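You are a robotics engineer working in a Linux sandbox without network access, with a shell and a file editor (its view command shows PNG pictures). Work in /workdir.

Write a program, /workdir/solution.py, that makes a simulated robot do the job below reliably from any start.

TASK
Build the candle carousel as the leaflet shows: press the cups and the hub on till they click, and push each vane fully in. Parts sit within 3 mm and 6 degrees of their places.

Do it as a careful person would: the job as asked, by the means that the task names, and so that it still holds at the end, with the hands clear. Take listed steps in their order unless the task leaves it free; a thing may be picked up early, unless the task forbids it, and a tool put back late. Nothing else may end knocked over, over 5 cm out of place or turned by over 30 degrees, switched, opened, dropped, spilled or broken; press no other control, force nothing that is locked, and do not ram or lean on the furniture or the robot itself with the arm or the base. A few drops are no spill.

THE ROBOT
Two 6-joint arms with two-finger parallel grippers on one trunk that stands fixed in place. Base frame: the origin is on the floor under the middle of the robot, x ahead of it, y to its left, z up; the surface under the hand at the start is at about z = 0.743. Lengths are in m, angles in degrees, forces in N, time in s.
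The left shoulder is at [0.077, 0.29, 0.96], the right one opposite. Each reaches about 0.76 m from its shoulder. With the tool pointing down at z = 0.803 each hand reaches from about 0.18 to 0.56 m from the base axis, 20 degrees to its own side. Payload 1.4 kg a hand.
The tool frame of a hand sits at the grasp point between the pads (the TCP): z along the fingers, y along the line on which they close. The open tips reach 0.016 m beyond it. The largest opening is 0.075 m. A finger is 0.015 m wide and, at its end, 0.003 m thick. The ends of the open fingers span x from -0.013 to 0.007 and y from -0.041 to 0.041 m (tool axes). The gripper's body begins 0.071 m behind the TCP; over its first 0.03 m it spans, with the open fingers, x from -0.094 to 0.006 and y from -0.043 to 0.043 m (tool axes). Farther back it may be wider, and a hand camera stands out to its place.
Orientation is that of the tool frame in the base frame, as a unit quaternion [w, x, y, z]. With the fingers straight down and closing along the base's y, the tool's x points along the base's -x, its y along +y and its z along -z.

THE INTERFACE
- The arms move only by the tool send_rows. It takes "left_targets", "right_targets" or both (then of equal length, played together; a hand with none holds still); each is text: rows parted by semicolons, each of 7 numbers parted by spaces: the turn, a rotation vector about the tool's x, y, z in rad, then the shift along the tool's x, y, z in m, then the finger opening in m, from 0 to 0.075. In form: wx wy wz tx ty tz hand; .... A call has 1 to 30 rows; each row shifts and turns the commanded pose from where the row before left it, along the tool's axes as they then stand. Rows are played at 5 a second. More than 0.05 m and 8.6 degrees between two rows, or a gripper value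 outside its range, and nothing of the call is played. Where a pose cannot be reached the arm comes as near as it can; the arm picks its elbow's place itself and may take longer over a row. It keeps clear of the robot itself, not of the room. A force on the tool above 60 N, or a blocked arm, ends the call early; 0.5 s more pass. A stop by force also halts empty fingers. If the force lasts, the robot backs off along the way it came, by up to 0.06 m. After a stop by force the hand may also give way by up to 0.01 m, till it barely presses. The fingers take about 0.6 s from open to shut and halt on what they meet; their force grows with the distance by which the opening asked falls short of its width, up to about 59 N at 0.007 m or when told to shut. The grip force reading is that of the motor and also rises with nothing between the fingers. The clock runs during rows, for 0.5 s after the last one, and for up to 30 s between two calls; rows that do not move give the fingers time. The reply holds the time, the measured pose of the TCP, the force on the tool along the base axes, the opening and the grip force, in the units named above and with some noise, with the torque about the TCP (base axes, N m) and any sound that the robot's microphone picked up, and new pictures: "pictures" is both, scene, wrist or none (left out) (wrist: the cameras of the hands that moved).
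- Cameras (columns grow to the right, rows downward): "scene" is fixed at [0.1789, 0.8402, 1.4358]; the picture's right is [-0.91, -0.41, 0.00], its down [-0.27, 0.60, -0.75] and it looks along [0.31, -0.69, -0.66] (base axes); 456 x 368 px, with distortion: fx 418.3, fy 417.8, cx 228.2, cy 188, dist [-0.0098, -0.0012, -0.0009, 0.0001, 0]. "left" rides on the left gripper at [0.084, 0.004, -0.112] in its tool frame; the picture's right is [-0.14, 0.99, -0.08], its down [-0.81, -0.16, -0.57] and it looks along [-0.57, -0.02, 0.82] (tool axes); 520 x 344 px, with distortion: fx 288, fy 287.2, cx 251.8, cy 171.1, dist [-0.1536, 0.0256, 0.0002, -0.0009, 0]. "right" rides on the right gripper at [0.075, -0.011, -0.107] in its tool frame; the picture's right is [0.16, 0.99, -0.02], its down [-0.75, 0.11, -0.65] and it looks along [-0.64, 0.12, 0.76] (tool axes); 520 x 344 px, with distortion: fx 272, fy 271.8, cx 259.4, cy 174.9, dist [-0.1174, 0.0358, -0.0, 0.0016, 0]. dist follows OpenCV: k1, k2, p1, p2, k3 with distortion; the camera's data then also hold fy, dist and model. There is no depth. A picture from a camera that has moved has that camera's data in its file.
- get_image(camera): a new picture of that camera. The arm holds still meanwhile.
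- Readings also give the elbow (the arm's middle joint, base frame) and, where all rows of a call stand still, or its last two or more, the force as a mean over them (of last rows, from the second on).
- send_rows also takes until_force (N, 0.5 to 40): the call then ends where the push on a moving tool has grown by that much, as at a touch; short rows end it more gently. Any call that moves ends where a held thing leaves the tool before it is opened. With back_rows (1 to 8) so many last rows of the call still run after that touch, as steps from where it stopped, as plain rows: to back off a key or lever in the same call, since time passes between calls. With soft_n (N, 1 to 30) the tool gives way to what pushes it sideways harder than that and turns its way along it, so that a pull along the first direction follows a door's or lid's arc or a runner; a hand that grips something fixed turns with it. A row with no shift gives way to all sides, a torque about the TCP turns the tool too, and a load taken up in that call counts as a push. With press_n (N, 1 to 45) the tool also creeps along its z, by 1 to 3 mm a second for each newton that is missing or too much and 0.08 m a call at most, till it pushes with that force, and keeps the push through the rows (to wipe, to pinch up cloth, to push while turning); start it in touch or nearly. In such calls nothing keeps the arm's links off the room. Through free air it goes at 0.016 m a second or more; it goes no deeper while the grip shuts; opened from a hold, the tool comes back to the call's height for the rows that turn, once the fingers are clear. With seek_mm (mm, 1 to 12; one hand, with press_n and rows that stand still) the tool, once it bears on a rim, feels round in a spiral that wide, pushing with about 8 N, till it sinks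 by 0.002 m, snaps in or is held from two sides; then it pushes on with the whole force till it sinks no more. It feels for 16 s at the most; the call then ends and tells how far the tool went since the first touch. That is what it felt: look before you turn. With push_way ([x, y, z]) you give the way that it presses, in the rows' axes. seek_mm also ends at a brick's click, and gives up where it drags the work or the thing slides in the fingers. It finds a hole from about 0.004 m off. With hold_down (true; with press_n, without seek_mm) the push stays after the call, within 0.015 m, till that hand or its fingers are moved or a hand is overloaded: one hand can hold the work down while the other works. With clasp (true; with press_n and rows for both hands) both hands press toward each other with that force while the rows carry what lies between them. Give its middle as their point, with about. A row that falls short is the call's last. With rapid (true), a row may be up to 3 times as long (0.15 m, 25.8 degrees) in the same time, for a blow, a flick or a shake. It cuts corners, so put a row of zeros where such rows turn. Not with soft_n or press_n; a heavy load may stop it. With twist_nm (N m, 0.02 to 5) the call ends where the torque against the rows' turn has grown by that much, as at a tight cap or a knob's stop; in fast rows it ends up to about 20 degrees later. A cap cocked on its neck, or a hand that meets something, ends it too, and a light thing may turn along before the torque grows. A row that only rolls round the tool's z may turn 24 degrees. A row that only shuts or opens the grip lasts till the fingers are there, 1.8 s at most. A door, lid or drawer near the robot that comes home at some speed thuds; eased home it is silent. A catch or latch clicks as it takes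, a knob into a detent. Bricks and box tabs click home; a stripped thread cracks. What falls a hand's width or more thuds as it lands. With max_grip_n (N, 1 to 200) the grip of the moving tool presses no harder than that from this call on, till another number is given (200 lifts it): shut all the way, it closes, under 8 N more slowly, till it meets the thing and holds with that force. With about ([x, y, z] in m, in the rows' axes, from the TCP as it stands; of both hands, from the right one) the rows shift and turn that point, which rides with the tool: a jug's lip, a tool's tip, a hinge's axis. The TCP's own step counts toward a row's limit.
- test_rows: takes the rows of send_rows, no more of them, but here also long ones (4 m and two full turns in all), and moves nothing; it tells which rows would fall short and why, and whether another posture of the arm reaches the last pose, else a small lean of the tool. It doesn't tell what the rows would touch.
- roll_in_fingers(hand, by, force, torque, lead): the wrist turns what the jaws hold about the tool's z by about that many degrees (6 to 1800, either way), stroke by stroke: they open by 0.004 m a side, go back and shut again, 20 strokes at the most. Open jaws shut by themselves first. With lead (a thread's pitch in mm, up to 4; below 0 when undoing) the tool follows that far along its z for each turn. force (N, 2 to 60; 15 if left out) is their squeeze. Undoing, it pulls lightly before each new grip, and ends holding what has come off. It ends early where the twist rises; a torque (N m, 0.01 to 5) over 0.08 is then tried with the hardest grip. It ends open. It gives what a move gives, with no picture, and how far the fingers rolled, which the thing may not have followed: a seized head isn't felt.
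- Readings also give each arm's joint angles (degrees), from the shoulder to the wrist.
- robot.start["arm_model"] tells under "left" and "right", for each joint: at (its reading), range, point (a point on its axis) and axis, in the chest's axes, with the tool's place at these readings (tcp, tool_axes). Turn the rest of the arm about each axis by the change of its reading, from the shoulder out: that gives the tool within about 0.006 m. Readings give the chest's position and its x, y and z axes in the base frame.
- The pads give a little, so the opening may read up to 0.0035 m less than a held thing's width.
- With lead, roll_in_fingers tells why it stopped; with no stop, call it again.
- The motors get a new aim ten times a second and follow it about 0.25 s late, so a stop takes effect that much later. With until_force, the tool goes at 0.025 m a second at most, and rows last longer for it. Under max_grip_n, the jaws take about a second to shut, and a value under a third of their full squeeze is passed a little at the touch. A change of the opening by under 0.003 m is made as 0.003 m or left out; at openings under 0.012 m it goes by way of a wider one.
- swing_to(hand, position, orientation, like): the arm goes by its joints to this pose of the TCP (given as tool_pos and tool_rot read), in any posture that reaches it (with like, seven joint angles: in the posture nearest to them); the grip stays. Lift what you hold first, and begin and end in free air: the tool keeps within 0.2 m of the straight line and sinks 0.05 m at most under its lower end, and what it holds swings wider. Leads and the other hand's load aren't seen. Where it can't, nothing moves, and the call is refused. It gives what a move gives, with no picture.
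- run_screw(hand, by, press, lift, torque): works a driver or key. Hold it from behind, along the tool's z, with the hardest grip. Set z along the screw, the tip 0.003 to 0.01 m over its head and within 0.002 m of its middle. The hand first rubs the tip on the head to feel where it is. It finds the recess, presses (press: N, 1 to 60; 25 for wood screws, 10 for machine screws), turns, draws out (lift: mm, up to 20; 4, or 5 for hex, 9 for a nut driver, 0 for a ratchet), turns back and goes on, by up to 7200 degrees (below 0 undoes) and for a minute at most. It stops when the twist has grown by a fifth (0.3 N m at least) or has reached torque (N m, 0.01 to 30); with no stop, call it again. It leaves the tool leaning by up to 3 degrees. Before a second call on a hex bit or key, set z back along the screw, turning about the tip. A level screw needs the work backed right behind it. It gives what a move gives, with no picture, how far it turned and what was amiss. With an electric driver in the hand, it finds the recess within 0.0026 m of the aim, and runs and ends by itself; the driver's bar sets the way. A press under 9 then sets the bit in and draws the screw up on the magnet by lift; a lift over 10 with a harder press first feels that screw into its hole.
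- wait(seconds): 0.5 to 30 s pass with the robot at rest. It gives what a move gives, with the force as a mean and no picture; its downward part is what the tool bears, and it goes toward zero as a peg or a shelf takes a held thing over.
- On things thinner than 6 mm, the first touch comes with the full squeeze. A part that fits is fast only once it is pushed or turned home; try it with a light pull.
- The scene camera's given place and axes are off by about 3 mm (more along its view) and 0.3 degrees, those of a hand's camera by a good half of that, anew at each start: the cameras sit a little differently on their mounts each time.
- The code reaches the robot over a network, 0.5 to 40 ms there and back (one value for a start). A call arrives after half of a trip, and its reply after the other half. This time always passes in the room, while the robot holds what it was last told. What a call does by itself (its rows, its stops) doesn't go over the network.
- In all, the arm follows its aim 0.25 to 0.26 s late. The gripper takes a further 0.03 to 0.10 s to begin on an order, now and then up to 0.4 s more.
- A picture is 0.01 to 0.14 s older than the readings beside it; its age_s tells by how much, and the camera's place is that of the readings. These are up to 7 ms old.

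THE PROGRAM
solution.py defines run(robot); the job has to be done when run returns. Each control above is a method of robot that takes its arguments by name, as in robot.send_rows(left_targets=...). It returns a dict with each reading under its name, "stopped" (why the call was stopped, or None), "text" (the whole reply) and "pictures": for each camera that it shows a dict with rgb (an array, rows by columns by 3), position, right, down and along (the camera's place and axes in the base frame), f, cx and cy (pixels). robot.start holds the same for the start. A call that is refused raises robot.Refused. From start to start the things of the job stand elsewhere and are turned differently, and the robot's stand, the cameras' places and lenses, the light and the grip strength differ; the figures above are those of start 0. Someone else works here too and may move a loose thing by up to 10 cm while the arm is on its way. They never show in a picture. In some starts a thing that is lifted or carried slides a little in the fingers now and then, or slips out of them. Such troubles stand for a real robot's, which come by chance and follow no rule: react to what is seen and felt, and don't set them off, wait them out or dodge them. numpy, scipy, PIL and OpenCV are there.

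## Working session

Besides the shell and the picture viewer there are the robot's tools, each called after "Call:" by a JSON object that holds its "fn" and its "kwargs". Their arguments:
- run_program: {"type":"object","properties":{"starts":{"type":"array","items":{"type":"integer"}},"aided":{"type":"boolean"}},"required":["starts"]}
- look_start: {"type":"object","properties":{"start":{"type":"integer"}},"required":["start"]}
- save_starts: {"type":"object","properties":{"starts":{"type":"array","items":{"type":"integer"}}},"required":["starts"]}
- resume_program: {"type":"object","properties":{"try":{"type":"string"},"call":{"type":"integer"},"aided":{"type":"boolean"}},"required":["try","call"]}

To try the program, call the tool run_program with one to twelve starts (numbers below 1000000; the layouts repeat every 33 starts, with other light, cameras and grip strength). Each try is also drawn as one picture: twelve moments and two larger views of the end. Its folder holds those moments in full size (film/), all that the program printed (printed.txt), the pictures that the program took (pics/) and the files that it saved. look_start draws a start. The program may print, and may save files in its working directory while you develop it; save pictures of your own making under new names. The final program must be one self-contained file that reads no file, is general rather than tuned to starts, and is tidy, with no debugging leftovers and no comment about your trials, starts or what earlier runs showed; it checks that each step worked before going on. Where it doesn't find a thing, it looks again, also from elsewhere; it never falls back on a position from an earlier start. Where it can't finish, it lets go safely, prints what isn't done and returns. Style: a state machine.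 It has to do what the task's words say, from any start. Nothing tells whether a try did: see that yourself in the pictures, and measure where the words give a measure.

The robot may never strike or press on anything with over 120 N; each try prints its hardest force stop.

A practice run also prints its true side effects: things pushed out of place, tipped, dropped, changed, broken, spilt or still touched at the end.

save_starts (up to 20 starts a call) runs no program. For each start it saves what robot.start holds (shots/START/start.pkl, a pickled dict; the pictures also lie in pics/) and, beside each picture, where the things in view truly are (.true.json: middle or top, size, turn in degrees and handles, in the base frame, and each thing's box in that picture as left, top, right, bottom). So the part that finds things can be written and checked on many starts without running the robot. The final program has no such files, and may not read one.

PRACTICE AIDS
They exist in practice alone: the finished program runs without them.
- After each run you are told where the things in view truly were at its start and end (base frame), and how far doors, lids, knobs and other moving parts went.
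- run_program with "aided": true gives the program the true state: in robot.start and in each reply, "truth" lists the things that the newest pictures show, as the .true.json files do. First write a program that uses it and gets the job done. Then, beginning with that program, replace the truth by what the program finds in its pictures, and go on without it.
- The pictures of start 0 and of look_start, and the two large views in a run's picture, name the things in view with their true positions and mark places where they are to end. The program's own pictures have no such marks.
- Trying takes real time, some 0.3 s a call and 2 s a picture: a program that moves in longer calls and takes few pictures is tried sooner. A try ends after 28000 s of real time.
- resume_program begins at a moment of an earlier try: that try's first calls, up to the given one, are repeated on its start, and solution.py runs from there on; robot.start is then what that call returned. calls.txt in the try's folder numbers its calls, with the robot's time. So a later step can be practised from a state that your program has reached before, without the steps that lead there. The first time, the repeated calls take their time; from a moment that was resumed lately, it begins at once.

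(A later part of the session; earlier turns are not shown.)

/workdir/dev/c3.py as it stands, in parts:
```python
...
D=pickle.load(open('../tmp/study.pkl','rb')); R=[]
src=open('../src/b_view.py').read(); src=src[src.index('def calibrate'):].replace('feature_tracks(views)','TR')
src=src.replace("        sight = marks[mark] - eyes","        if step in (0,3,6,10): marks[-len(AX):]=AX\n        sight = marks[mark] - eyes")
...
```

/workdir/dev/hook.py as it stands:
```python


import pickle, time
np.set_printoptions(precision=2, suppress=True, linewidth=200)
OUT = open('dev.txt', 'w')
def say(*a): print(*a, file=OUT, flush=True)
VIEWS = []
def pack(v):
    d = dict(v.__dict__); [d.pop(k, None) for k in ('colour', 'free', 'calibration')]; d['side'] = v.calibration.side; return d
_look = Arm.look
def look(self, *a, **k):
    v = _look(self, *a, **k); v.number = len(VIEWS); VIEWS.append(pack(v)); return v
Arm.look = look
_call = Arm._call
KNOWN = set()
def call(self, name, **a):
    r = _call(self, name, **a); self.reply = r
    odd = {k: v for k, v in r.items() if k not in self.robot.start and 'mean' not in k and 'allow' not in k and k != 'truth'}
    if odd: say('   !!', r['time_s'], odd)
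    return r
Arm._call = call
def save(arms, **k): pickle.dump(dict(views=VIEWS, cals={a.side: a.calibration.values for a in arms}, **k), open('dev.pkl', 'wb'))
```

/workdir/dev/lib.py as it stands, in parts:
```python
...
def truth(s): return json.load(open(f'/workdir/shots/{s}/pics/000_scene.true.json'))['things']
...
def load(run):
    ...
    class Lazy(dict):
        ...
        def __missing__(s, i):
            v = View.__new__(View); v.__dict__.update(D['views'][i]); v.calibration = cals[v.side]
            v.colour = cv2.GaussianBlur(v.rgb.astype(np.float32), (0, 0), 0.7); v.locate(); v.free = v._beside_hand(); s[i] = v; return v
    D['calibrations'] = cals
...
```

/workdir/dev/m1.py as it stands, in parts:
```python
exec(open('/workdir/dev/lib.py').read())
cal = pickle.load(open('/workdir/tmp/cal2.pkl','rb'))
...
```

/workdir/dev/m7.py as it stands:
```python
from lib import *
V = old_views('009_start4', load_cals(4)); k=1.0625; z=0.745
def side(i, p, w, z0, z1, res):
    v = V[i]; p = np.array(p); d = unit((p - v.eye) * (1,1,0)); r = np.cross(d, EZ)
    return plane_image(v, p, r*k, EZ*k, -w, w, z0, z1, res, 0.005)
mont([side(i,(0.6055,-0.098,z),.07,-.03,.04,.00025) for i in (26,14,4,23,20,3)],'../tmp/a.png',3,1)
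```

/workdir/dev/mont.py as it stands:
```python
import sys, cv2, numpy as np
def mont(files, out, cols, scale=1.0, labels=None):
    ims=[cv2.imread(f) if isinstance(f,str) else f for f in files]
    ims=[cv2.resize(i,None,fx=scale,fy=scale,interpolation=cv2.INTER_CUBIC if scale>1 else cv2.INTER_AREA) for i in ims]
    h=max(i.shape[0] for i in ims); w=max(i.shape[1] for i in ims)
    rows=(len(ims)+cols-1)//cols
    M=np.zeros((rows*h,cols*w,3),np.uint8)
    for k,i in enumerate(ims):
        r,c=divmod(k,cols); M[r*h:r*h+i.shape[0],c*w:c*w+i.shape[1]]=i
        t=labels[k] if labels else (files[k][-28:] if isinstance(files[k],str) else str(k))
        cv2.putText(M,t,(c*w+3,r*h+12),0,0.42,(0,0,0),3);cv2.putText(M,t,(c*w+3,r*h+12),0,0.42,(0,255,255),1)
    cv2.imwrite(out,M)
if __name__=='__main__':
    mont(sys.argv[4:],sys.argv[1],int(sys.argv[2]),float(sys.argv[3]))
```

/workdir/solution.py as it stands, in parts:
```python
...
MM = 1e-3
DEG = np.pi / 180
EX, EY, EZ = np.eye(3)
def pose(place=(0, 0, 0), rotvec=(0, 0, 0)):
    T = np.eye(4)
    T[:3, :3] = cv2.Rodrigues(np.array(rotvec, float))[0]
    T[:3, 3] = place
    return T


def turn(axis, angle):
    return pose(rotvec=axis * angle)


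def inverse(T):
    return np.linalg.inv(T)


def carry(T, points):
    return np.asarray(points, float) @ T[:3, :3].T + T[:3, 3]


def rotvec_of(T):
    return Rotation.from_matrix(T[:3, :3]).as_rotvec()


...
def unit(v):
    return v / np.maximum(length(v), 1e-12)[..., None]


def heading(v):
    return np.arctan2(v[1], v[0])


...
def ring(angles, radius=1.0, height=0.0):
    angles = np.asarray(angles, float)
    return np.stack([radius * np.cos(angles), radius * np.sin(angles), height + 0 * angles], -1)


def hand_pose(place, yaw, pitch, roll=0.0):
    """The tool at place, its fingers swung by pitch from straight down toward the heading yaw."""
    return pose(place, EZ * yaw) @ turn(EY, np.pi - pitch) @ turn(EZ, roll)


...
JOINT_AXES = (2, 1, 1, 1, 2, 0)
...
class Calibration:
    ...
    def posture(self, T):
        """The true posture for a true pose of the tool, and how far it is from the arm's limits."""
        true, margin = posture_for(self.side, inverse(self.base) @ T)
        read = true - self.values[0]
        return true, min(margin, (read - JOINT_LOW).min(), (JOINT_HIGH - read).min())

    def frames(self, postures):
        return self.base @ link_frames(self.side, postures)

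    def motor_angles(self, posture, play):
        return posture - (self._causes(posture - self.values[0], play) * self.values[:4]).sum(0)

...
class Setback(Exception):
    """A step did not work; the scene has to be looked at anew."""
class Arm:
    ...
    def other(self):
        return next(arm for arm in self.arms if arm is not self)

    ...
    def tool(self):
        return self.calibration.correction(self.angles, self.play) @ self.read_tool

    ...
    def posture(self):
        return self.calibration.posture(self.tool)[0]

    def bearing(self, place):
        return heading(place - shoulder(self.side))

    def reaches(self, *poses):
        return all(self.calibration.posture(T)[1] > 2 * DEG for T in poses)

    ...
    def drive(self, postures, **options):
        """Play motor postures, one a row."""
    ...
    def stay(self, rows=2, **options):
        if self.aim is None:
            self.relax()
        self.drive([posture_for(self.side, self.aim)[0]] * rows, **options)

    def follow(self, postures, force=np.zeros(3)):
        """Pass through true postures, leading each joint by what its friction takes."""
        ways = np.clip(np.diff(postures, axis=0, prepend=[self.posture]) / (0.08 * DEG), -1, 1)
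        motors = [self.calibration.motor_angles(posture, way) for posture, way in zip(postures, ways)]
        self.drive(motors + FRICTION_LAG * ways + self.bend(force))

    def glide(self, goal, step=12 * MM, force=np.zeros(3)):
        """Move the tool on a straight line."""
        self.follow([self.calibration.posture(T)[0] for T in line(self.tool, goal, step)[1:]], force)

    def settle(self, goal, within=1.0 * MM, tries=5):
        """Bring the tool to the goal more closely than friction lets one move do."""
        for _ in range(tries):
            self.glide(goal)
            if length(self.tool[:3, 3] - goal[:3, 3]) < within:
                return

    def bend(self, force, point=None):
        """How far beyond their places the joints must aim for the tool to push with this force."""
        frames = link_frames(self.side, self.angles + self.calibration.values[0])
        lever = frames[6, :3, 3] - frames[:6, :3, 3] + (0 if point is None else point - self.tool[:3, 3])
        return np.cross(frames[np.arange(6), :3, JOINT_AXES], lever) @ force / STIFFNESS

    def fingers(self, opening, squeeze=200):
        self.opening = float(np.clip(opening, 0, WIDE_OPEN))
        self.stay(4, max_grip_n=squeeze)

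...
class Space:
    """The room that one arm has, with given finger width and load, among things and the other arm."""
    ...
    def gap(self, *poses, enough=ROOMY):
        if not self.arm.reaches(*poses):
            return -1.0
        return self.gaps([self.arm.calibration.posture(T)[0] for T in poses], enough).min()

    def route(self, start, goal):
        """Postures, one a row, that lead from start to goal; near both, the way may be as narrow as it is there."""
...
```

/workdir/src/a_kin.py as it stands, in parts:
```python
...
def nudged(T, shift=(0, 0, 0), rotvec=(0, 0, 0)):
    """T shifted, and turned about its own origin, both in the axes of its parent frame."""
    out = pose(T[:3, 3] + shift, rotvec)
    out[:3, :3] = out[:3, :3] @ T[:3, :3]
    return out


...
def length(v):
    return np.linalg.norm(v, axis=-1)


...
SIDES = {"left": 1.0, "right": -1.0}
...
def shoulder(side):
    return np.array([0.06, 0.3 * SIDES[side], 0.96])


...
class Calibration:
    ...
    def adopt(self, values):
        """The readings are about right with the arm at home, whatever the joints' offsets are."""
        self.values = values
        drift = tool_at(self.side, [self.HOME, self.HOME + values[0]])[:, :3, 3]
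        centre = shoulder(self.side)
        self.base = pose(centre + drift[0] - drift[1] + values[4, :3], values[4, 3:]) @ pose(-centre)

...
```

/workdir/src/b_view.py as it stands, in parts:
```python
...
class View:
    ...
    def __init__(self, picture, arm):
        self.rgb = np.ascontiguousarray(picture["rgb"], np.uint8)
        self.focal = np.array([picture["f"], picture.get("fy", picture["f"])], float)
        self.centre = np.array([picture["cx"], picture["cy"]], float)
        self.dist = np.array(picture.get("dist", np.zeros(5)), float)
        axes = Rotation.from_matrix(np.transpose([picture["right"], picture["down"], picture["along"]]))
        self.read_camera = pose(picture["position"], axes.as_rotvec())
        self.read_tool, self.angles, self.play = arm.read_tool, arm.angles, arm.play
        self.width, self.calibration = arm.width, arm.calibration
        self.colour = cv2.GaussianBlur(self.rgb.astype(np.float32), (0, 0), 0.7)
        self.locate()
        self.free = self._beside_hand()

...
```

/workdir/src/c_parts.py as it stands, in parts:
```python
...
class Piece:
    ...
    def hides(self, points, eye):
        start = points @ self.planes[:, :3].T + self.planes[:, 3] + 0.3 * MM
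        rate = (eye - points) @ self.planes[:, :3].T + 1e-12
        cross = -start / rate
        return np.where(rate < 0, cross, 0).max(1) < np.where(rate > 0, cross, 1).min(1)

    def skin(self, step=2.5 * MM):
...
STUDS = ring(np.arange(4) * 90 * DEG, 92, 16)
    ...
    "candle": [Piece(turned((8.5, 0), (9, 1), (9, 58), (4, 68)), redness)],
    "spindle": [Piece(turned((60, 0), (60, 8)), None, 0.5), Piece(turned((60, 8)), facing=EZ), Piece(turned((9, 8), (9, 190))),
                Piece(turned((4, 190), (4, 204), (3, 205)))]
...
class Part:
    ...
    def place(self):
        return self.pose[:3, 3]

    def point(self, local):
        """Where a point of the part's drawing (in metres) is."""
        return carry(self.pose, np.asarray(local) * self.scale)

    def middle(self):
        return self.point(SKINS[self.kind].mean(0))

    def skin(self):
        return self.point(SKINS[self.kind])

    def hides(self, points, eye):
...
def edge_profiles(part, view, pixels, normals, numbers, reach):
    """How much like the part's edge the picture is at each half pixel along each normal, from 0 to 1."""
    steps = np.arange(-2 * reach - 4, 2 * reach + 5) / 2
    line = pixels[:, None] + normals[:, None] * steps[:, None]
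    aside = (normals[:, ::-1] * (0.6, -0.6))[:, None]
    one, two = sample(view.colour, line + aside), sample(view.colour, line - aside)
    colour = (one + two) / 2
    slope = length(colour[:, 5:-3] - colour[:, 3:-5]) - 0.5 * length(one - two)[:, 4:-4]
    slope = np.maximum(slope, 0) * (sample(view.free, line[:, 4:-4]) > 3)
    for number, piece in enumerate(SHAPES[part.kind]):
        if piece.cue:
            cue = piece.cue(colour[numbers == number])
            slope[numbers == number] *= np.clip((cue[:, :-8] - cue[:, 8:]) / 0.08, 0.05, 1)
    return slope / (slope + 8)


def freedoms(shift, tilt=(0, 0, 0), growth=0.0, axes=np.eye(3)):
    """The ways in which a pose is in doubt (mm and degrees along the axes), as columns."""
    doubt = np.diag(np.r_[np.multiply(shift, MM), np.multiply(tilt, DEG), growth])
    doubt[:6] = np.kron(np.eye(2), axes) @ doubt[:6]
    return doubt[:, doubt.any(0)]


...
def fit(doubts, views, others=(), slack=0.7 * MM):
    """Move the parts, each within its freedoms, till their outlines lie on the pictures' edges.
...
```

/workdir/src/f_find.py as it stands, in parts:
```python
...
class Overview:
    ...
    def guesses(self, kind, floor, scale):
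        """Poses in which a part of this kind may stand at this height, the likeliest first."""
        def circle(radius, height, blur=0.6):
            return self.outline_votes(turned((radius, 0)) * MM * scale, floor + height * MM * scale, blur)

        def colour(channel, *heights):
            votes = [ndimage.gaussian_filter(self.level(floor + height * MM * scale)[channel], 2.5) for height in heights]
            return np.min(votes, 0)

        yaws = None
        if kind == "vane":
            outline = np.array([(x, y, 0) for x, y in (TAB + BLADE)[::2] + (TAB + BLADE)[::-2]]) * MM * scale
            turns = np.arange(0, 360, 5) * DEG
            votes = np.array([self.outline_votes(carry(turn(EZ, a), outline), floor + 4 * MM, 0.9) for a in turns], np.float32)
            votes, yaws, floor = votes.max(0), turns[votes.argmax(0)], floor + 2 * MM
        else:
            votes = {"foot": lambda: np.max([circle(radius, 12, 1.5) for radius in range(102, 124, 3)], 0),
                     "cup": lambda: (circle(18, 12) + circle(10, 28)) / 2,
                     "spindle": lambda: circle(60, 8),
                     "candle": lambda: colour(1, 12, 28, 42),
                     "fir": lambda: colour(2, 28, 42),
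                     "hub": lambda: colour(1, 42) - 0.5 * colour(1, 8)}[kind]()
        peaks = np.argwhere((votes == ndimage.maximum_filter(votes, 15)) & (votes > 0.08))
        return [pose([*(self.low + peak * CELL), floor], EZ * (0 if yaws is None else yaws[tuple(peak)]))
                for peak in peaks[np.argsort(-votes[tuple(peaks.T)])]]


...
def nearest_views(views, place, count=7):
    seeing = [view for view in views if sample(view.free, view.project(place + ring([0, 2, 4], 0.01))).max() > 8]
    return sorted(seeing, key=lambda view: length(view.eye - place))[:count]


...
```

View /workdir/tmp/a.png

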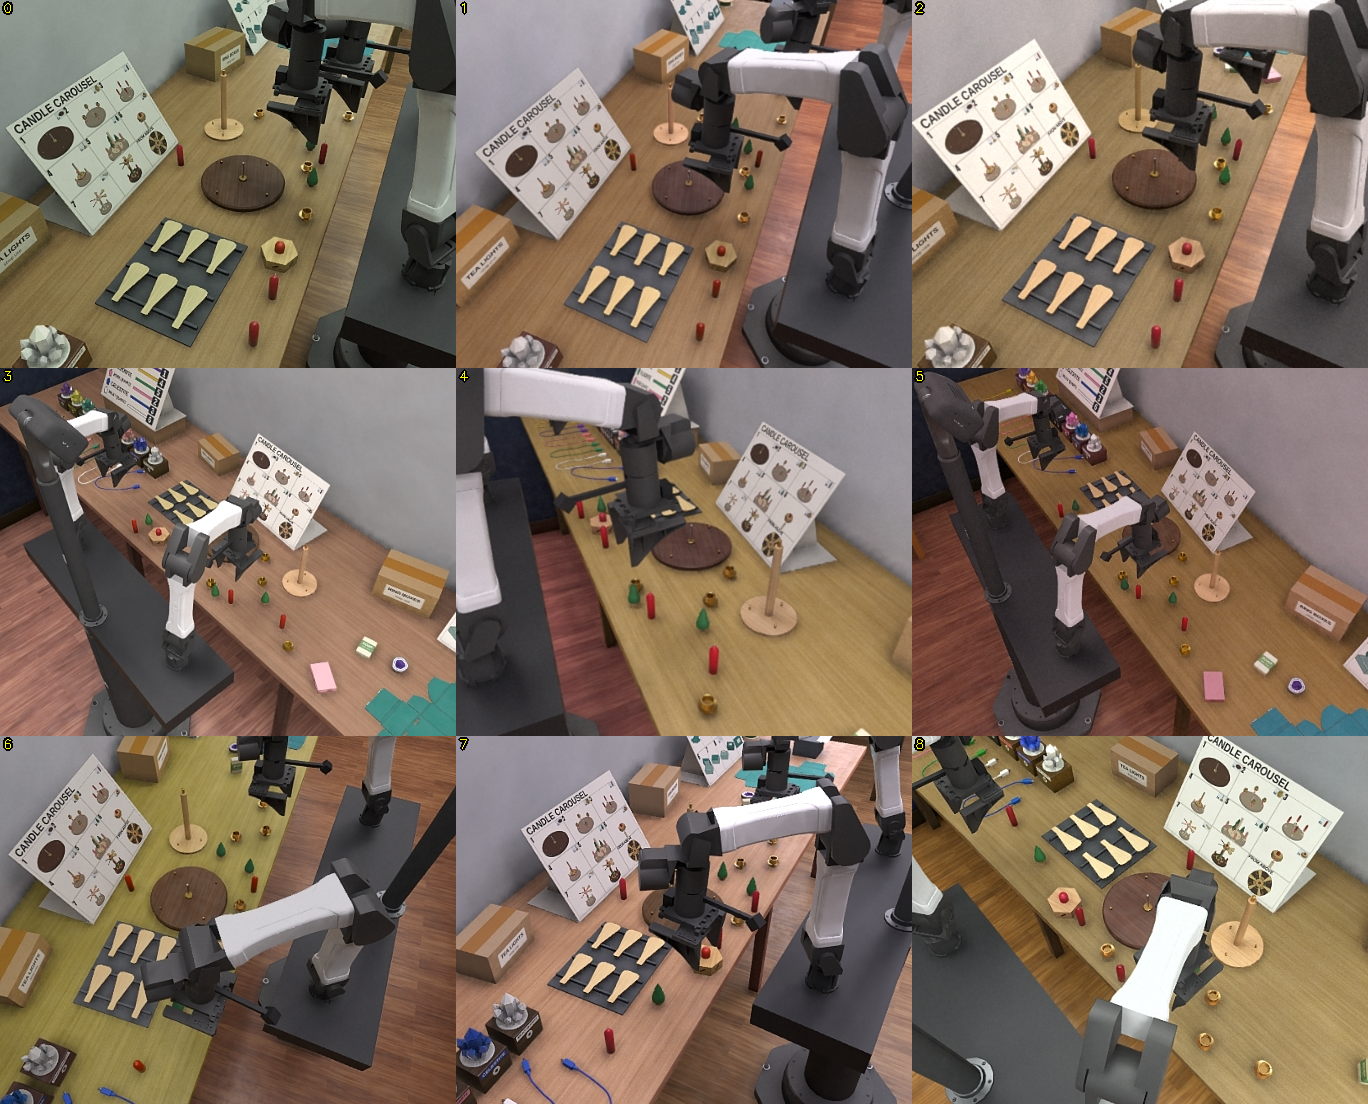

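```bash
cd /workdir/dev && python3 -c "
from lib import *
for s in range(33):
    T=truth(s); r=lambda t:min(length((np.array(t['centre'])-shoulder(k))[:2]) for k in SIDES)
    sm=sorted([(r(t),t['name'].split()[-1][:3]) for t in T if t['name'].split()[-1] in('fir','candle','cup')])
    v=[t for t in T if 'vane' in t['name']]
    print(s,'k%.2f'%(T[0]['size'][0]/.224),'foot(%.2f,%.2f) r%.2f'%(*T[0]['centre'][:2],r(T[0])),'sp %.2f'%r(T[1]),'small %.2f..'%sm[0][0],' '.join('%s%.2f'%(n,x) for x,n in sm[-2:]),'minx %.2f'%min(t['centre'][0] for t in T),'vanes %.2f-%.2f yaw %d'%(min(map(r,v)),max(map(r,v)),v[0]['yaw']))
"
```

```text
0 k0.95 foot(0.48,0.08) r0.48 sp 0.60 small 0.25.. fir0.39 can0.65 minx 0.30 vanes 0.37-0.53 yaw -91
1 k1.00 foot(0.56,0.05) r0.56 sp 0.56 small 0.26.. cup0.38 fir0.41 minx 0.31 vanes 0.44-0.57 yaw -87
2 k0.98 foot(0.54,-0.01) r0.56 sp 0.65 small 0.27.. can0.45 cup0.52 minx 0.31 vanes 0.40-0.55 yaw -74
3 k1.05 foot(0.47,-0.02) r0.49 sp 0.42 small 0.27.. fir0.38 fir0.60 minx 0.27 vanes 0.42-0.56 yaw -90
4 k1.06 foot(0.50,0.12) r0.48 sp 0.58 small 0.30.. fir0.47 can0.64 minx 0.33 vanes 0.43-0.58 yaw -86
5 k0.94 foot(0.67,0.02) r0.67 sp 0.60 small 0.32.. can0.50 fir0.54 minx 0.36 vanes 0.50-0.66 yaw -103
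6 k1.01 foot(0.57,-0.13) r0.54 sp 0.66 small 0.33.. can0.46 can0.47 minx 0.35 vanes 0.50-0.64 yaw -104
7 k0.95 foot(0.47,0.02) r0.50 sp 0.47 small 0.29.. can0.60 can0.61 minx 0.33 vanes 0.39-0.54 yaw -81
8 k0.98 foot(0.44,0.04) r0.46 sp 0.46 small 0.19.. cup0.57 can0.62 minx 0.22 vanes 0.37-0.50 yaw -79
9 k0.95 foot(0.43,-0.01) r0.47 sp 0.47 small 0.17.. can0.38 can0.43 minx 0.22 vanes 0.39-0.53 yaw -90
10 k1.01 foot(0.47,0.09) r0.46 sp 0.62 small 0.26.. fir0.44 fir0.52 minx 0.27 vanes 0.44-0.58 yaw -77
11 k0.99 foot(0.48,-0.02) r0.51 sp 0.52 small 0.25.. fir0.41 fir0.61 minx 0.29 vanes 0.46-0.59 yaw -94
12 k0.99 foot(0.55,-0.05) r0.55 sp 0.67 small 0.33.. fir0.51 fir0.56 minx 0.34 vanes 0.48-0.63 yaw -89
13 k0.98 foot(0.50,0.04) r0.51 sp 0.59 small 0.33.. can0.45 fir0.71 minx 0.36 vanes 0.50-0.64 yaw -81
14 k1.01 foot(0.60,-0.06) r0.59 sp 0.63 small 0.34.. fir0.56 fir0.74 minx 0.39 vanes 0.45-0.60 yaw -87
15 k1.05 foot(0.50,-0.03) r0.51 sp 0.60 small 0.25.. can0.67 fir0.67 minx 0.31 vanes 0.40-0.55 yaw -88
16 k1.05 foot(0.51,0.04) r0.52 sp 0.46 small 0.22.. cup0.40 fir0.44 minx 0.28 vanes 0.39-0.53 yaw -88
17 k0.96 foot(0.48,0.00) r0.51 sp 0.59 small 0.25.. can0.53 can0.68 minx 0.30 vanes 0.46-0.58 yaw -92
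18 k1.07 foot(0.48,0.01) r0.51 sp 0.54 small 0.32.. can0.61 fir0.64 minx 0.30 vanes 0.41-0.55 yaw -92
19 k0.95 foot(0.43,-0.06) r0.44 sp 0.52 small 0.21.. can0.37 fir0.38 minx 0.26 vanes 0.38-0.52 yaw -88
20 k1.01 foot(0.55,-0.08) r0.54 sp 0.61 small 0.30.. fir0.51 can0.53 minx 0.35 vanes 0.50-0.65 yaw -94
21 k0.96 foot(0.42,0.02) r0.46 sp 0.54 small 0.24.. fir0.38 can0.61 minx 0.26 vanes 0.37-0.51 yaw -82
22 k0.98 foot(0.46,0.01) r0.49 sp 0.52 small 0.26.. fir0.44 can0.57 minx 0.29 vanes 0.41-0.58 yaw -108
23 k1.01 foot(0.55,0.02) r0.56 sp 0.57 small 0.31.. fir0.46 can0.74 minx 0.34 vanes 0.49-0.62 yaw -82
24 k0.99 foot(0.47,0.06) r0.48 sp 0.52 small 0.30.. can0.53 fir0.61 minx 0.29 vanes 0.42-0.55 yaw -80
25 k0.94 foot(0.63,-0.06) r0.62 sp 0.59 small 0.32.. fir0.46 can0.58 minx 0.36 vanes 0.52-0.64 yaw -96
26 k1.08 foot(0.64,0.02) r0.64 sp 0.67 small 0.40.. cup0.49 can0.52 minx 0.42 vanes 0.51-0.67 yaw -113
27 k0.96 foot(0.53,0.13) r0.50 sp 0.60 small 0.31.. can0.42 fir0.46 minx 0.33 vanes 0.45-0.59 yaw -84
28 k1.07 foot(0.54,0.07) r0.53 sp 0.59 small 0.24.. can0.40 can0.49 minx 0.28 vanes 0.40-0.53 yaw -80
29 k1.07 foot(0.56,-0.12) r0.53 sp 0.56 small 0.33.. can0.57 can0.66 minx 0.38 vanes 0.49-0.64 yaw -94
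30 k1.04 foot(0.53,-0.09) r0.51 sp 0.49 small 0.29.. can0.40 fir0.57 minx 0.33 vanes 0.48-0.62 yaw -93
31 k0.96 foot(0.46,0.02) r0.49 sp 0.43 small 0.22.. can0.36 can0.40 minx 0.28 vanes 0.41-0.53 yaw -93
32 k1.00 foot(0.51,-0.12) r0.48 sp 0.46 small 0.27.. can0.42 fir0.65 minx 0.33 vanes 0.50-0.64 yaw -87
```

```bash
cd /workdir && python3 - <<'E'
import re
p='src/b_view.py'; s=open(p).read()
s=s.replace("self.colour = cv2.GaussianBlur(self.rgb.astype(np.float32), (0, 0), 0.7)","self.colour = np.sqrt(cv2.GaussianBlur(self.rgb.astype(np.float32) ** 2, (0, 0), 0.7))")
open(p,'w').write(s)
p='dev/lib.py'; s=open(p).read()
s=s.replace("v.colour = cv2.GaussianBlur(v.rgb.astype(np.float32), (0, 0), 0.7)","v.colour = np.sqrt(cv2.GaussianBlur(v.rgb.astype(np.float32) ** 2, (0, 0), 0.7))")
open(p,'w').write(s)
p='src/c_parts.py'; s=open(p).read()
s=s.replace("""    slope = length(colour[:, 5:-3] - colour[:, 3:-5]) - 0.5 * length(one - two)[:, 4:-4]
""","""    gain = colour / (colour.mean(1, keepdims=True) + 1)
    light = colour * gain / 2
    slope = length(light[:, 5:-3] - light[:, 3:-5]) - 0.5 * length((one - two) * gain)[:, 4:-4]
""")
open(p,'w').write(s)
E
cat > dev/d3.py <<'E'
from lib import *
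K={}
for s in (0,1,2,3,5,6,8,9):
    V,D=load(f'012_start{s}'); S=pickle.load(open(f'/workdir/tmp/scene{s}.pkl','rb'))
    for k,c in D['calibrations'].items(): c.adopt(S['cals'][k])
    V=[V[i] for i in range(26)]; parts=[Part(*p) for p in S['parts']]; T=truth(s); k=T[0]['size'][0]/.224; z=T[0]['foot_top_z'][0]
    for p in parts:
        vs=nearest_views(V,p.middle()); d=p.middle()-np.mean([v.eye for v in vs],0); p.pose=nudged(p.pose,d/d[2]*(z+(p.kind=='vane')*.016-p.place[2])); p.scale=k
        sc=fit({p:freedoms((2,2,0),(0,0,1),0.03)},vs,parts); K.setdefault(p.kind,[]).append((p.scale/k*100-100,sc[0]))
for k,v in K.items(): print(k,np.mean(v,0),np.std(v,0))
E
cd dev && python3 d3.py && python3 m7.py
```

```text
foot [0.53 0.75] [0.45 0.03]
spindle [2.9  0.85] [0.5  0.02]
candle [-0.24  0.95] [0.75 0.02]
fir [0.36 0.66] [0.66 0.02]
hub [0.22 0.82] [0.31 0.04]
vane [-0.31  0.98] [0.44 0.  ]
cup [-1.81  0.68] [1.59 0.05]
```

View /workdir/tmp/a.png

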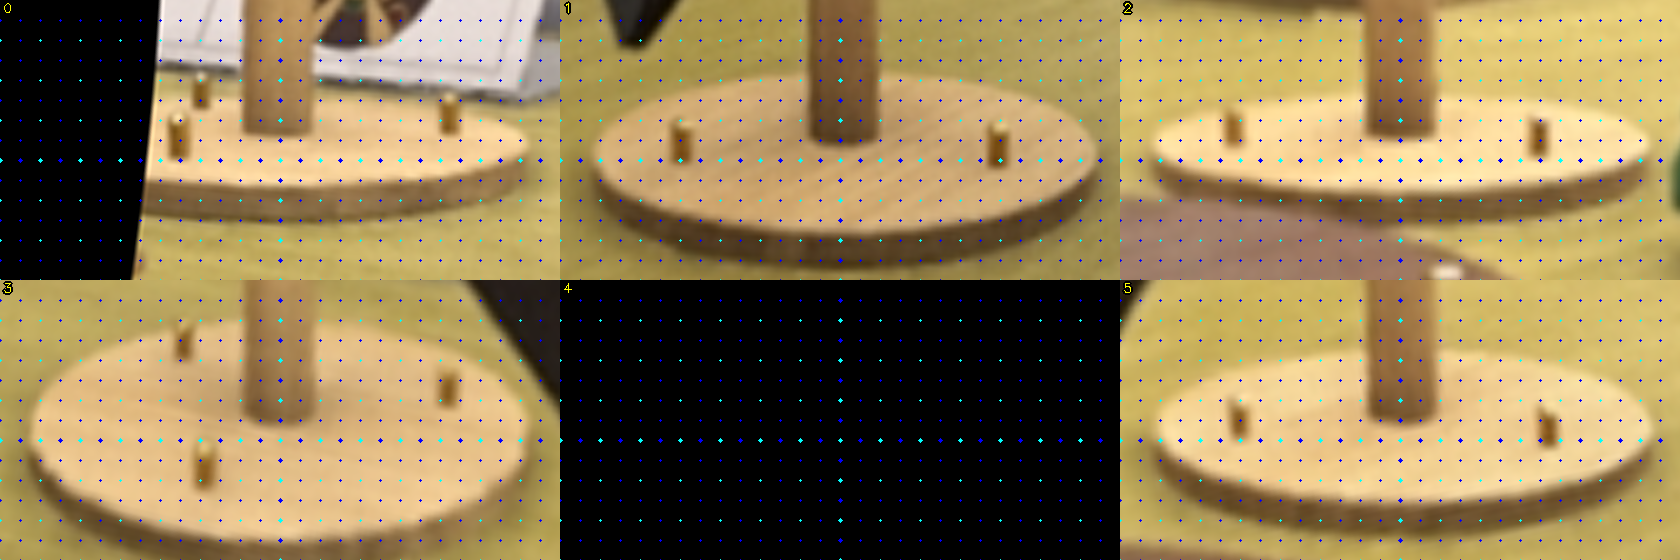

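```bash
cd /workdir && sed -i 's/Piece(turned((60, 0), (60, 8)), None, 0.5), Piece(turned((60, 8)), facing=EZ)/Piece(turned((62, 0), (62, 8)), None, 0.5), Piece(turned((62, 8)), facing=EZ)/' src/c_parts.py && sed -i 's/circle(60, 8)/circle(62, 8)/' src/f_find.py
cat > src/g_bench.py <<'E'


# ---------------------------------------------------------------------------
# The bench: what is known of the scene, and moving and looking in it.
# ---------------------------------------------------------------------------

REST = np.array([25, -15, 15, 65, 0, 0]) * DEG
GAZE = unit(np.array([-0.33, 0, 0.94]))


def mirrored(arm, posture):
    return posture * np.where(np.array(JOINT_AXES) == 1, 1, SIDES[arm.side])


class Bench:
    def __init__(self, robot):
        self.arms = []
        self.arms += [Arm(robot, side, self.arms) for side in SIDES]
        self.parts, self.clutter = [], np.zeros((1, 3))
        self.table, self.scale = 0.83, 1.0

    def all(self, kind):
        return [part for part in self.parts if part.kind == kind]

    def space(self, arm, without=(), alone=False):
        things = [part.skin() for part in self.parts if part is not arm.held and part not in without]
        return Space(arm, self.table, np.concatenate([self.clutter] + things), None if alone else arm.other.posture)

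    def move(self, arm, goal):
        arm.follow(self.space(arm).route(arm.posture, arm.calibration.posture(goal)[0]))

    def rest(self, arm):
        self.move(arm, arm.calibration.frames(mirrored(arm, REST))[6])

    def viewpoint(self, arm, points, apart_from=(), distance=0.17, slope=25 * DEG):
        """The best pose of the hand for seeing the points from another side than the given eyes do."""
        target, tries = points.mean(0), []
        for yaw, pitch, extra in itertools.product(np.arange(-90, 91, 15) * DEG, np.arange(0, 61, 12) * DEG, (0, 0.04, 0.09, 0.16, 0.25)):
            T = hand_pose(target, arm.bearing(target) + yaw, pitch) @ pose(-arm.lens - (distance + extra) * GAZE)
            if arm.reaches(T):
                sight = T[:3, :3] @ GAZE
                alike = max([(sight @ unit(target - eye)) ** 2 for eye in apart_from], default=0)
                tries.append((4 * extra + alike + 0.6 * abs(np.arcsin(-sight[2]) - slope) + 0.05 * abs(yaw), T))
        space, best, least = self.space(arm), None, np.inf
        for cost, T in sorted(tries, key=lambda pair: pair[0]):
            if cost < least and space.gap(T) > 18 * MM:
                eye = carry(T, arm.lens)
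                cost += 2 * np.any([thing.hides(points, eye) for thing in self.parts + [arm.other]], 0).mean()
                if cost < least:
                    best, least = T, cost
        return best
E
cat > dev/x.py <<'E'
def setup(robot):
    import os
    s = int(os.getcwd().split('start')[-1]); S = pickle.load(open(f'/workdir/tmp/scene{s}.pkl', 'rb')); B = Bench(robot)
    for A in B.arms: A.calibration.adopt(S['cals'][A.side])
    B.parts = [Part(*p) for p in S['parts']]; B.table = B.parts[0].place[2]; B.scale = B.parts[0].scale; B.s = s
    for A in B.arms: B.rest(A)
    return B
GRIP = dict(cup=(0.024, 0.010), candle=(0.045, 0.002), spindle=(0.10, 0.0), fir=(0.016, 0.008), hub=(0.040, 0.010), foot=(0.05, 0))
def grasp_of(A, part, at, yaw, pitch):
    h, d = GRIP[part.kind]
    return hand_pose(at + EZ * h * part.scale, A.bearing(at) + yaw, pitch) @ pose((-0.002, 0, -d))
def plan(B, part, seat, base, pitches=(25, 15, 35, 45, 52), arms=None):
    best = []
    for A in arms or B.arms:
        S = B.space(A, [part], alone=True).load(0.05)
        for p in pitches:
            res = []
            for at in (part.place, seat):
                c = []
                for y in range(-90, 91, 15):
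                    G = grasp_of(A, part, at, y * DEG, p * DEG); c.append((min(S.gap(G, nudged(G, EZ * 0.07), G @ pose((0, 0, -0.05))), 0.006) * 1000 - abs(y) / 60, y))
                res.append(max(c))
            best.append((res[0][0] + res[1][0] - abs(p - pitches[0]) / 30, A.side, p, res[0][1], res[1][1]))
    b = max(best); return b[0], B.arms[b[1] == 'right'], b[2] * DEG, b[3] * DEG, b[4] * DEG
def inhand(B, A):
    v = A.look(); h0 = A.hold; s = fit({A.held: freedoms((2, 1, 2), (1, 3, 1), axes=A.tool[:3, :3])}, [v], slack=0)
    A.hold = inverse(A.tool) @ A.held.pose; say('  inhand', v.number, np.array(s), A.hold[:3, 3] * 1000, rotvec_of(A.hold @ inverse(h0)) / DEG)
def pick(B, A, part, G, opening=0.05, lift=0.07):
    A.opening = opening
    B.move(A, B.viewpoint(A, part.middle()[None] + EZ * .04, (), 0.25, 50 * DEG)); v0 = A.look(); B.move(A, G() @ pose((0, 0, -0.05))); v1 = A.look()
    s = fit({part: freedoms((4, 4, 2), (0, 0, 2))}, [v0, v1], B.parts); say('pick', part.kind, v0.number, np.array(s), part.place * 1000)
    if s[0] < 0.4: raise Setback('gone')
    A.settle(G()); v2 = A.look(); s = fit({part: freedoms((2, 2, 2), (0, 0, 1))}, [v0, v1, v2], B.parts); say('  at', np.array(s), part.place * 1000, 'err', (A.tool - G())[:3, 3] * 1000)
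    A.fingers(0); A.held, A.hold = part, inverse(A.tool) @ part.pose; say('  width', A.width, A.hold[:3, 3] * 1000)
    if lift: A.glide(nudged(A.tool, (0, 0, lift))); inhand(B, A)
def place(B, A, seat, base, yaw, rise, offset, forces):
    part = A.held
    def goal(up, off=(0, 0, 0)):
        T = inverse(A.hold); T = turn(EZ, A.bearing(seat()) + yaw - heading(T[:3, 2] - T[:3, 0])) @ T
        return nudged(T, seat() + EZ * up + off)
    B.move(A, goal(rise + 0.03)); A.settle(goal(rise + 0.008)); vs = [A.look()]
    B.move(A.other, B.viewpoint(A.other, seat() + EZ * (rise + 0.004) + ring(range(6), 0.01), [vs[0].eye]))
    for i in range(2):
        vs = [A.look(), A.other.look()]
        s = fit({part: freedoms((1, 1, 1), (1, 1, 1)), base: freedoms((2, 2, 1), (0, 0, 2))}, vs, B.parts + B.arms, slack=1.5 * MM); A.hold = inverse(A.tool) @ part.pose
        say('  hover', vs[0].number, np.array(s), (part.place - seat()) * 1000, 'tilt', part.pose[:2, 2] / DEG)
        A.settle(goal(rise + 0.004, np.array(offset) * MM), 0.7 * MM)
    st = lambda tag: say('   ', tag, (part.place - seat()) * 1000, 'tilt', part.pose[:2, 2] / DEG, 'F', A.force, 'w', A.width)
    st('over')
    for up in list(np.arange(rise + 0.001, -0.001, -max(0.003, rise / 6))) + [0]: A.glide(goal(up, np.array(offset) * MM)); A.stay(2); st('up %.0f' % (up * 1000))
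    a = A.calibration.motor_angles(A.calibration.posture(goal(0, np.array(offset) * MM))[0], A.play)
    for f in forces: A.drive([a + A.bend(-EZ * f, part.place)] * 3); st('f %d' % f)
    A.drive([A.angles] * 3); st('relax'); inhand(B, A); A.other.look(); st('seen')
    A.held = None; A.fingers(A.width + 0.02); A.glide(A.tool @ pose((0, 0, -0.05))); v = A.look()
    s = fit({part: freedoms((2, 2, 3), (2, 2, 2)), base: freedoms((2, 2, 1), (0, 0, 1))}, [v, A.other.look()], B.parts + B.arms, slack=1.5 * MM); st('free %s %d' % (np.array(s), v.number))
    part.seat = base; B.rest(A.other); B.rest(A)
def mount(B, kind, base, local, rise, offset, forces, pitches=(25, 15, 35, 45, 52)):
    seat = lambda: base.point(np.array(local) * MM)
    (m, A, pitch, y0, y1), part = max(((plan(B, p, seat(), base, pitches), p) for p in B.all(kind) if not p.seat), key=lambda x: x[0][0])
    say('mount', kind, A.side, '%.1f' % m, pitch / DEG, y0 / DEG, y1 / DEG, 'offset', offset)
    if m < -100: return None
    pick(B, A, part, lambda: grasp_of(A, part, part.place, y0, pitch)); place(B, A, seat, base, y1, rise * MM * B.scale, offset, forces)
    return part
E
cat > dev/e10.py <<'E'
def run(robot):
    B = setup(robot); foot = B.parts[0]
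    try:
        studs = sorted(STUDS, key=lambda s: foot.point(s * MM)[0])
        cup = mount(B, 'cup', foot, studs[0], 6, (0, 0, 0), (3, 6, 9, 12, 15, 20, 25, 30, 35))
        mount(B, 'cup', foot, studs[1], 6, (0, 3, 0), (3, 6, 9, 12, 15, 20, 25))
        mount(B, 'candle', cup, (0, 0, 12), 16, (0, 0, 0), (3, 6, 9, 12, 15))
        sp = mount(B, 'spindle', foot, (0, 0, 22), 52, (0, 0, 0), (3, 6, 9, 12), (40, 30, 50))
        mount(B, 'hub', sp, (0, 0, 190), 15, (0, 0, 0), (3, 6, 9, 12, 15, 20, 25, 30), (35, 25, 45))
    finally: save(B.arms, parts=[(p.kind, p.pose, p.scale) for p in B.parts])
E
cd dev; python3 d1.py 012_start{0,1,2,3,5,6,8,9} | grep -E "err"; cd ..; cat src/*.py dev/hook.py dev/x.py dev/e10.py > solution.py
```

```text
   err mean [-0.54  0.87 -0.75] max dev [2.26 0.94 2.56] yaw foot -0.2 spindle -0.3 20 3.1s 11.5s
   err mean [ 0.96  1.66 -2.73] max dev [2.96 3.6  2.85] yaw foot -0.1 spindle -0.6 20 3.3s 11.6s
   err mean [0.06 1.36 0.73] max dev [1.05 0.8  2.03] yaw foot -0.1 spindle -0.3 20 3.4s 11.7s
   err mean [ 1.8  -0.4  -0.05] max dev [5.04 3.64 1.55] yaw foot 1.1 spindle 0.2 20 3.3s 11.7s
   err mean [-0.17  1.31 -0.94] max dev [1.18 2.54 1.41] yaw foot -0.3 spindle -0.0 20 3.7s 11.4s
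   err mean [0.64 0.95 0.38] max dev [2.2  3.77 2.12] yaw foot -0.2 spindle -0.3 20 4.0s 12.0s
   err mean [ 0.68  0.78 -1.55] max dev [4.45 5.08 2.8 ] yaw foot 1.1 spindle 0.2 20 3.4s 11.5s
   err mean [ 0.08  1.05 -1.31] max dev [2.81 3.84 1.81] yaw foot 0.1 spindle 0.5 20 3.6s 11.6s
```

Call:
{"fn": "run_program", "kwargs": {"starts": [8]}}

```text
start 8: the program crashed; ended at 338 s after 296 calls; force stops 0; side effects: fan hub is still touched; picture: runs/014_start8/film.png
truly, at the start (base frame, m): carousel foot middle [0.44, 0.045, 0.767], turned -102.0 degrees; carousel spindle middle [0.508, -0.205, 0.831], turned 67.0 degrees; little fir middle [0.304, 0.381, 0.761], turned 173.0 degrees; little fir middle [0.276, 0.265, 0.761], turned 129.0 degrees; little fir middle [0.331, -0.24, 0.761], turned -172.0 degrees; red candle middle [0.266, 0.078, 0.764], turned -101.0 degrees; red candle middle [0.626, -0.057, 0.764], turned -79.0 degrees; red candle middle [0.217, 0.409, 0.764], turned 3.0 degrees; red candle middle [0.383, -0.416, 0.764], turned -175.0 degrees; fan vane middle [0.4, 0.44, 0.747], turned -79.0 degrees; fan vane middle [0.464, 0.452, 0.747], turned -79.0 degrees; fan vane middle [0.527, 0.465, 0.747], turned -79.0 degrees; fan vane middle [0.428, 0.302, 0.747], turned -79.0 degrees; fan vane middle [0.491, 0.315, 0.747], turned -79.0 degrees; fan vane middle [0.554, 0.327, 0.747], turned -79.0 degrees; candle cup middle [0.581, 0.058, 0.745], turned -135.0 degrees
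truly, at the end (base frame, m): carousel foot middle [0.44, 0.046, 0.767], turned -103.0 degrees; carousel spindle middle [0.446, 0.054, 0.893], turned 93.0 degrees; little fir middle [0.304, 0.381, 0.761], turned 173.0 degrees; little fir middle [0.276, 0.265, 0.761], turned 129.0 degrees; red candle middle [0.266, 0.078, 0.764], turned -101.0 degrees; red candle middle [0.626, -0.057, 0.764], turned -79.0 degrees; red candle middle [0.217, 0.409, 0.764], turned 3.0 degrees; red candle middle [0.366, 0.0, 0.801], turned -111.0 degrees; fan vane middle [0.4, 0.44, 0.747], turned -79.0 degrees; fan vane middle [0.464, 0.452, 0.747], turned -79.0 degrees; fan vane middle [0.527, 0.465, 0.747], turned -79.0 degrees; fan vane middle [0.428, 0.302, 0.747], turned -79.0 degrees; fan vane middle [0.491, 0.315, 0.747], turned -79.0 degrees; fan vane middle [0.554, 0.327, 0.747], turned -79.0 degrees; candle cup middle [0.581, 0.058, 0.745], turned -135.0 degrees; candle cup middle [0.3, -0.089, 0.745], turned 4.0 degrees
Traceback (most recent call last):
  File "solution.py", line 1127, in run
    mount(B, 'hub', sp, (0, 0, 190), 15, (0, 0, 0), (3, 6, 9, 12, 15, 20, 25, 30), (35, 25, 45))
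    ~~~~~^^^^^^^^^^^^^^^^^^^^^^^^^^^^^^^^^^^^^^^^^^^^^^^^^^^^^^^^^^^^^^^^^^^^^^^^^^^^^^^^^^^^^^^
  File "solution.py", line 1117, in mount
    pick(B, A, part, lambda: grasp_of(A, part, part.place, y0, pitch)); place(B, A, seat, base, y1, rise * MM * B.scale, offset, forces)
                                                                        ~~~~~^^^^^^^^^^^^^^^^^^^^^^^^^^^^^^^^^^^^^^^^^^^^^^^^^^^^^^^^^^^
  File "solution.py", line 1096, in place
    B.move(A, goal(rise + 0.03)); A.settle(goal(rise + 0.008)); vs = [A.look()]
    ~~~~~~^^^^^^^^^^^^^^^^^^^^^^
  File "solution.py", line 1012, in move
    arm.follow(self.space(arm).route(arm.posture, arm.calibration.posture(goal)[0]))
               ~~~~~~~~~~~~~~~~~~~~~^^^^^^^^^^^^^^^^^^^^^^^^^^^^^^^^^^^^^^^^^^^^^^^
  File "solution.py", line 857, in route
    raise Setback(f"no free way for the {self.arm.side} arm")
<run_path>.Setback: no free way for the right arm
```

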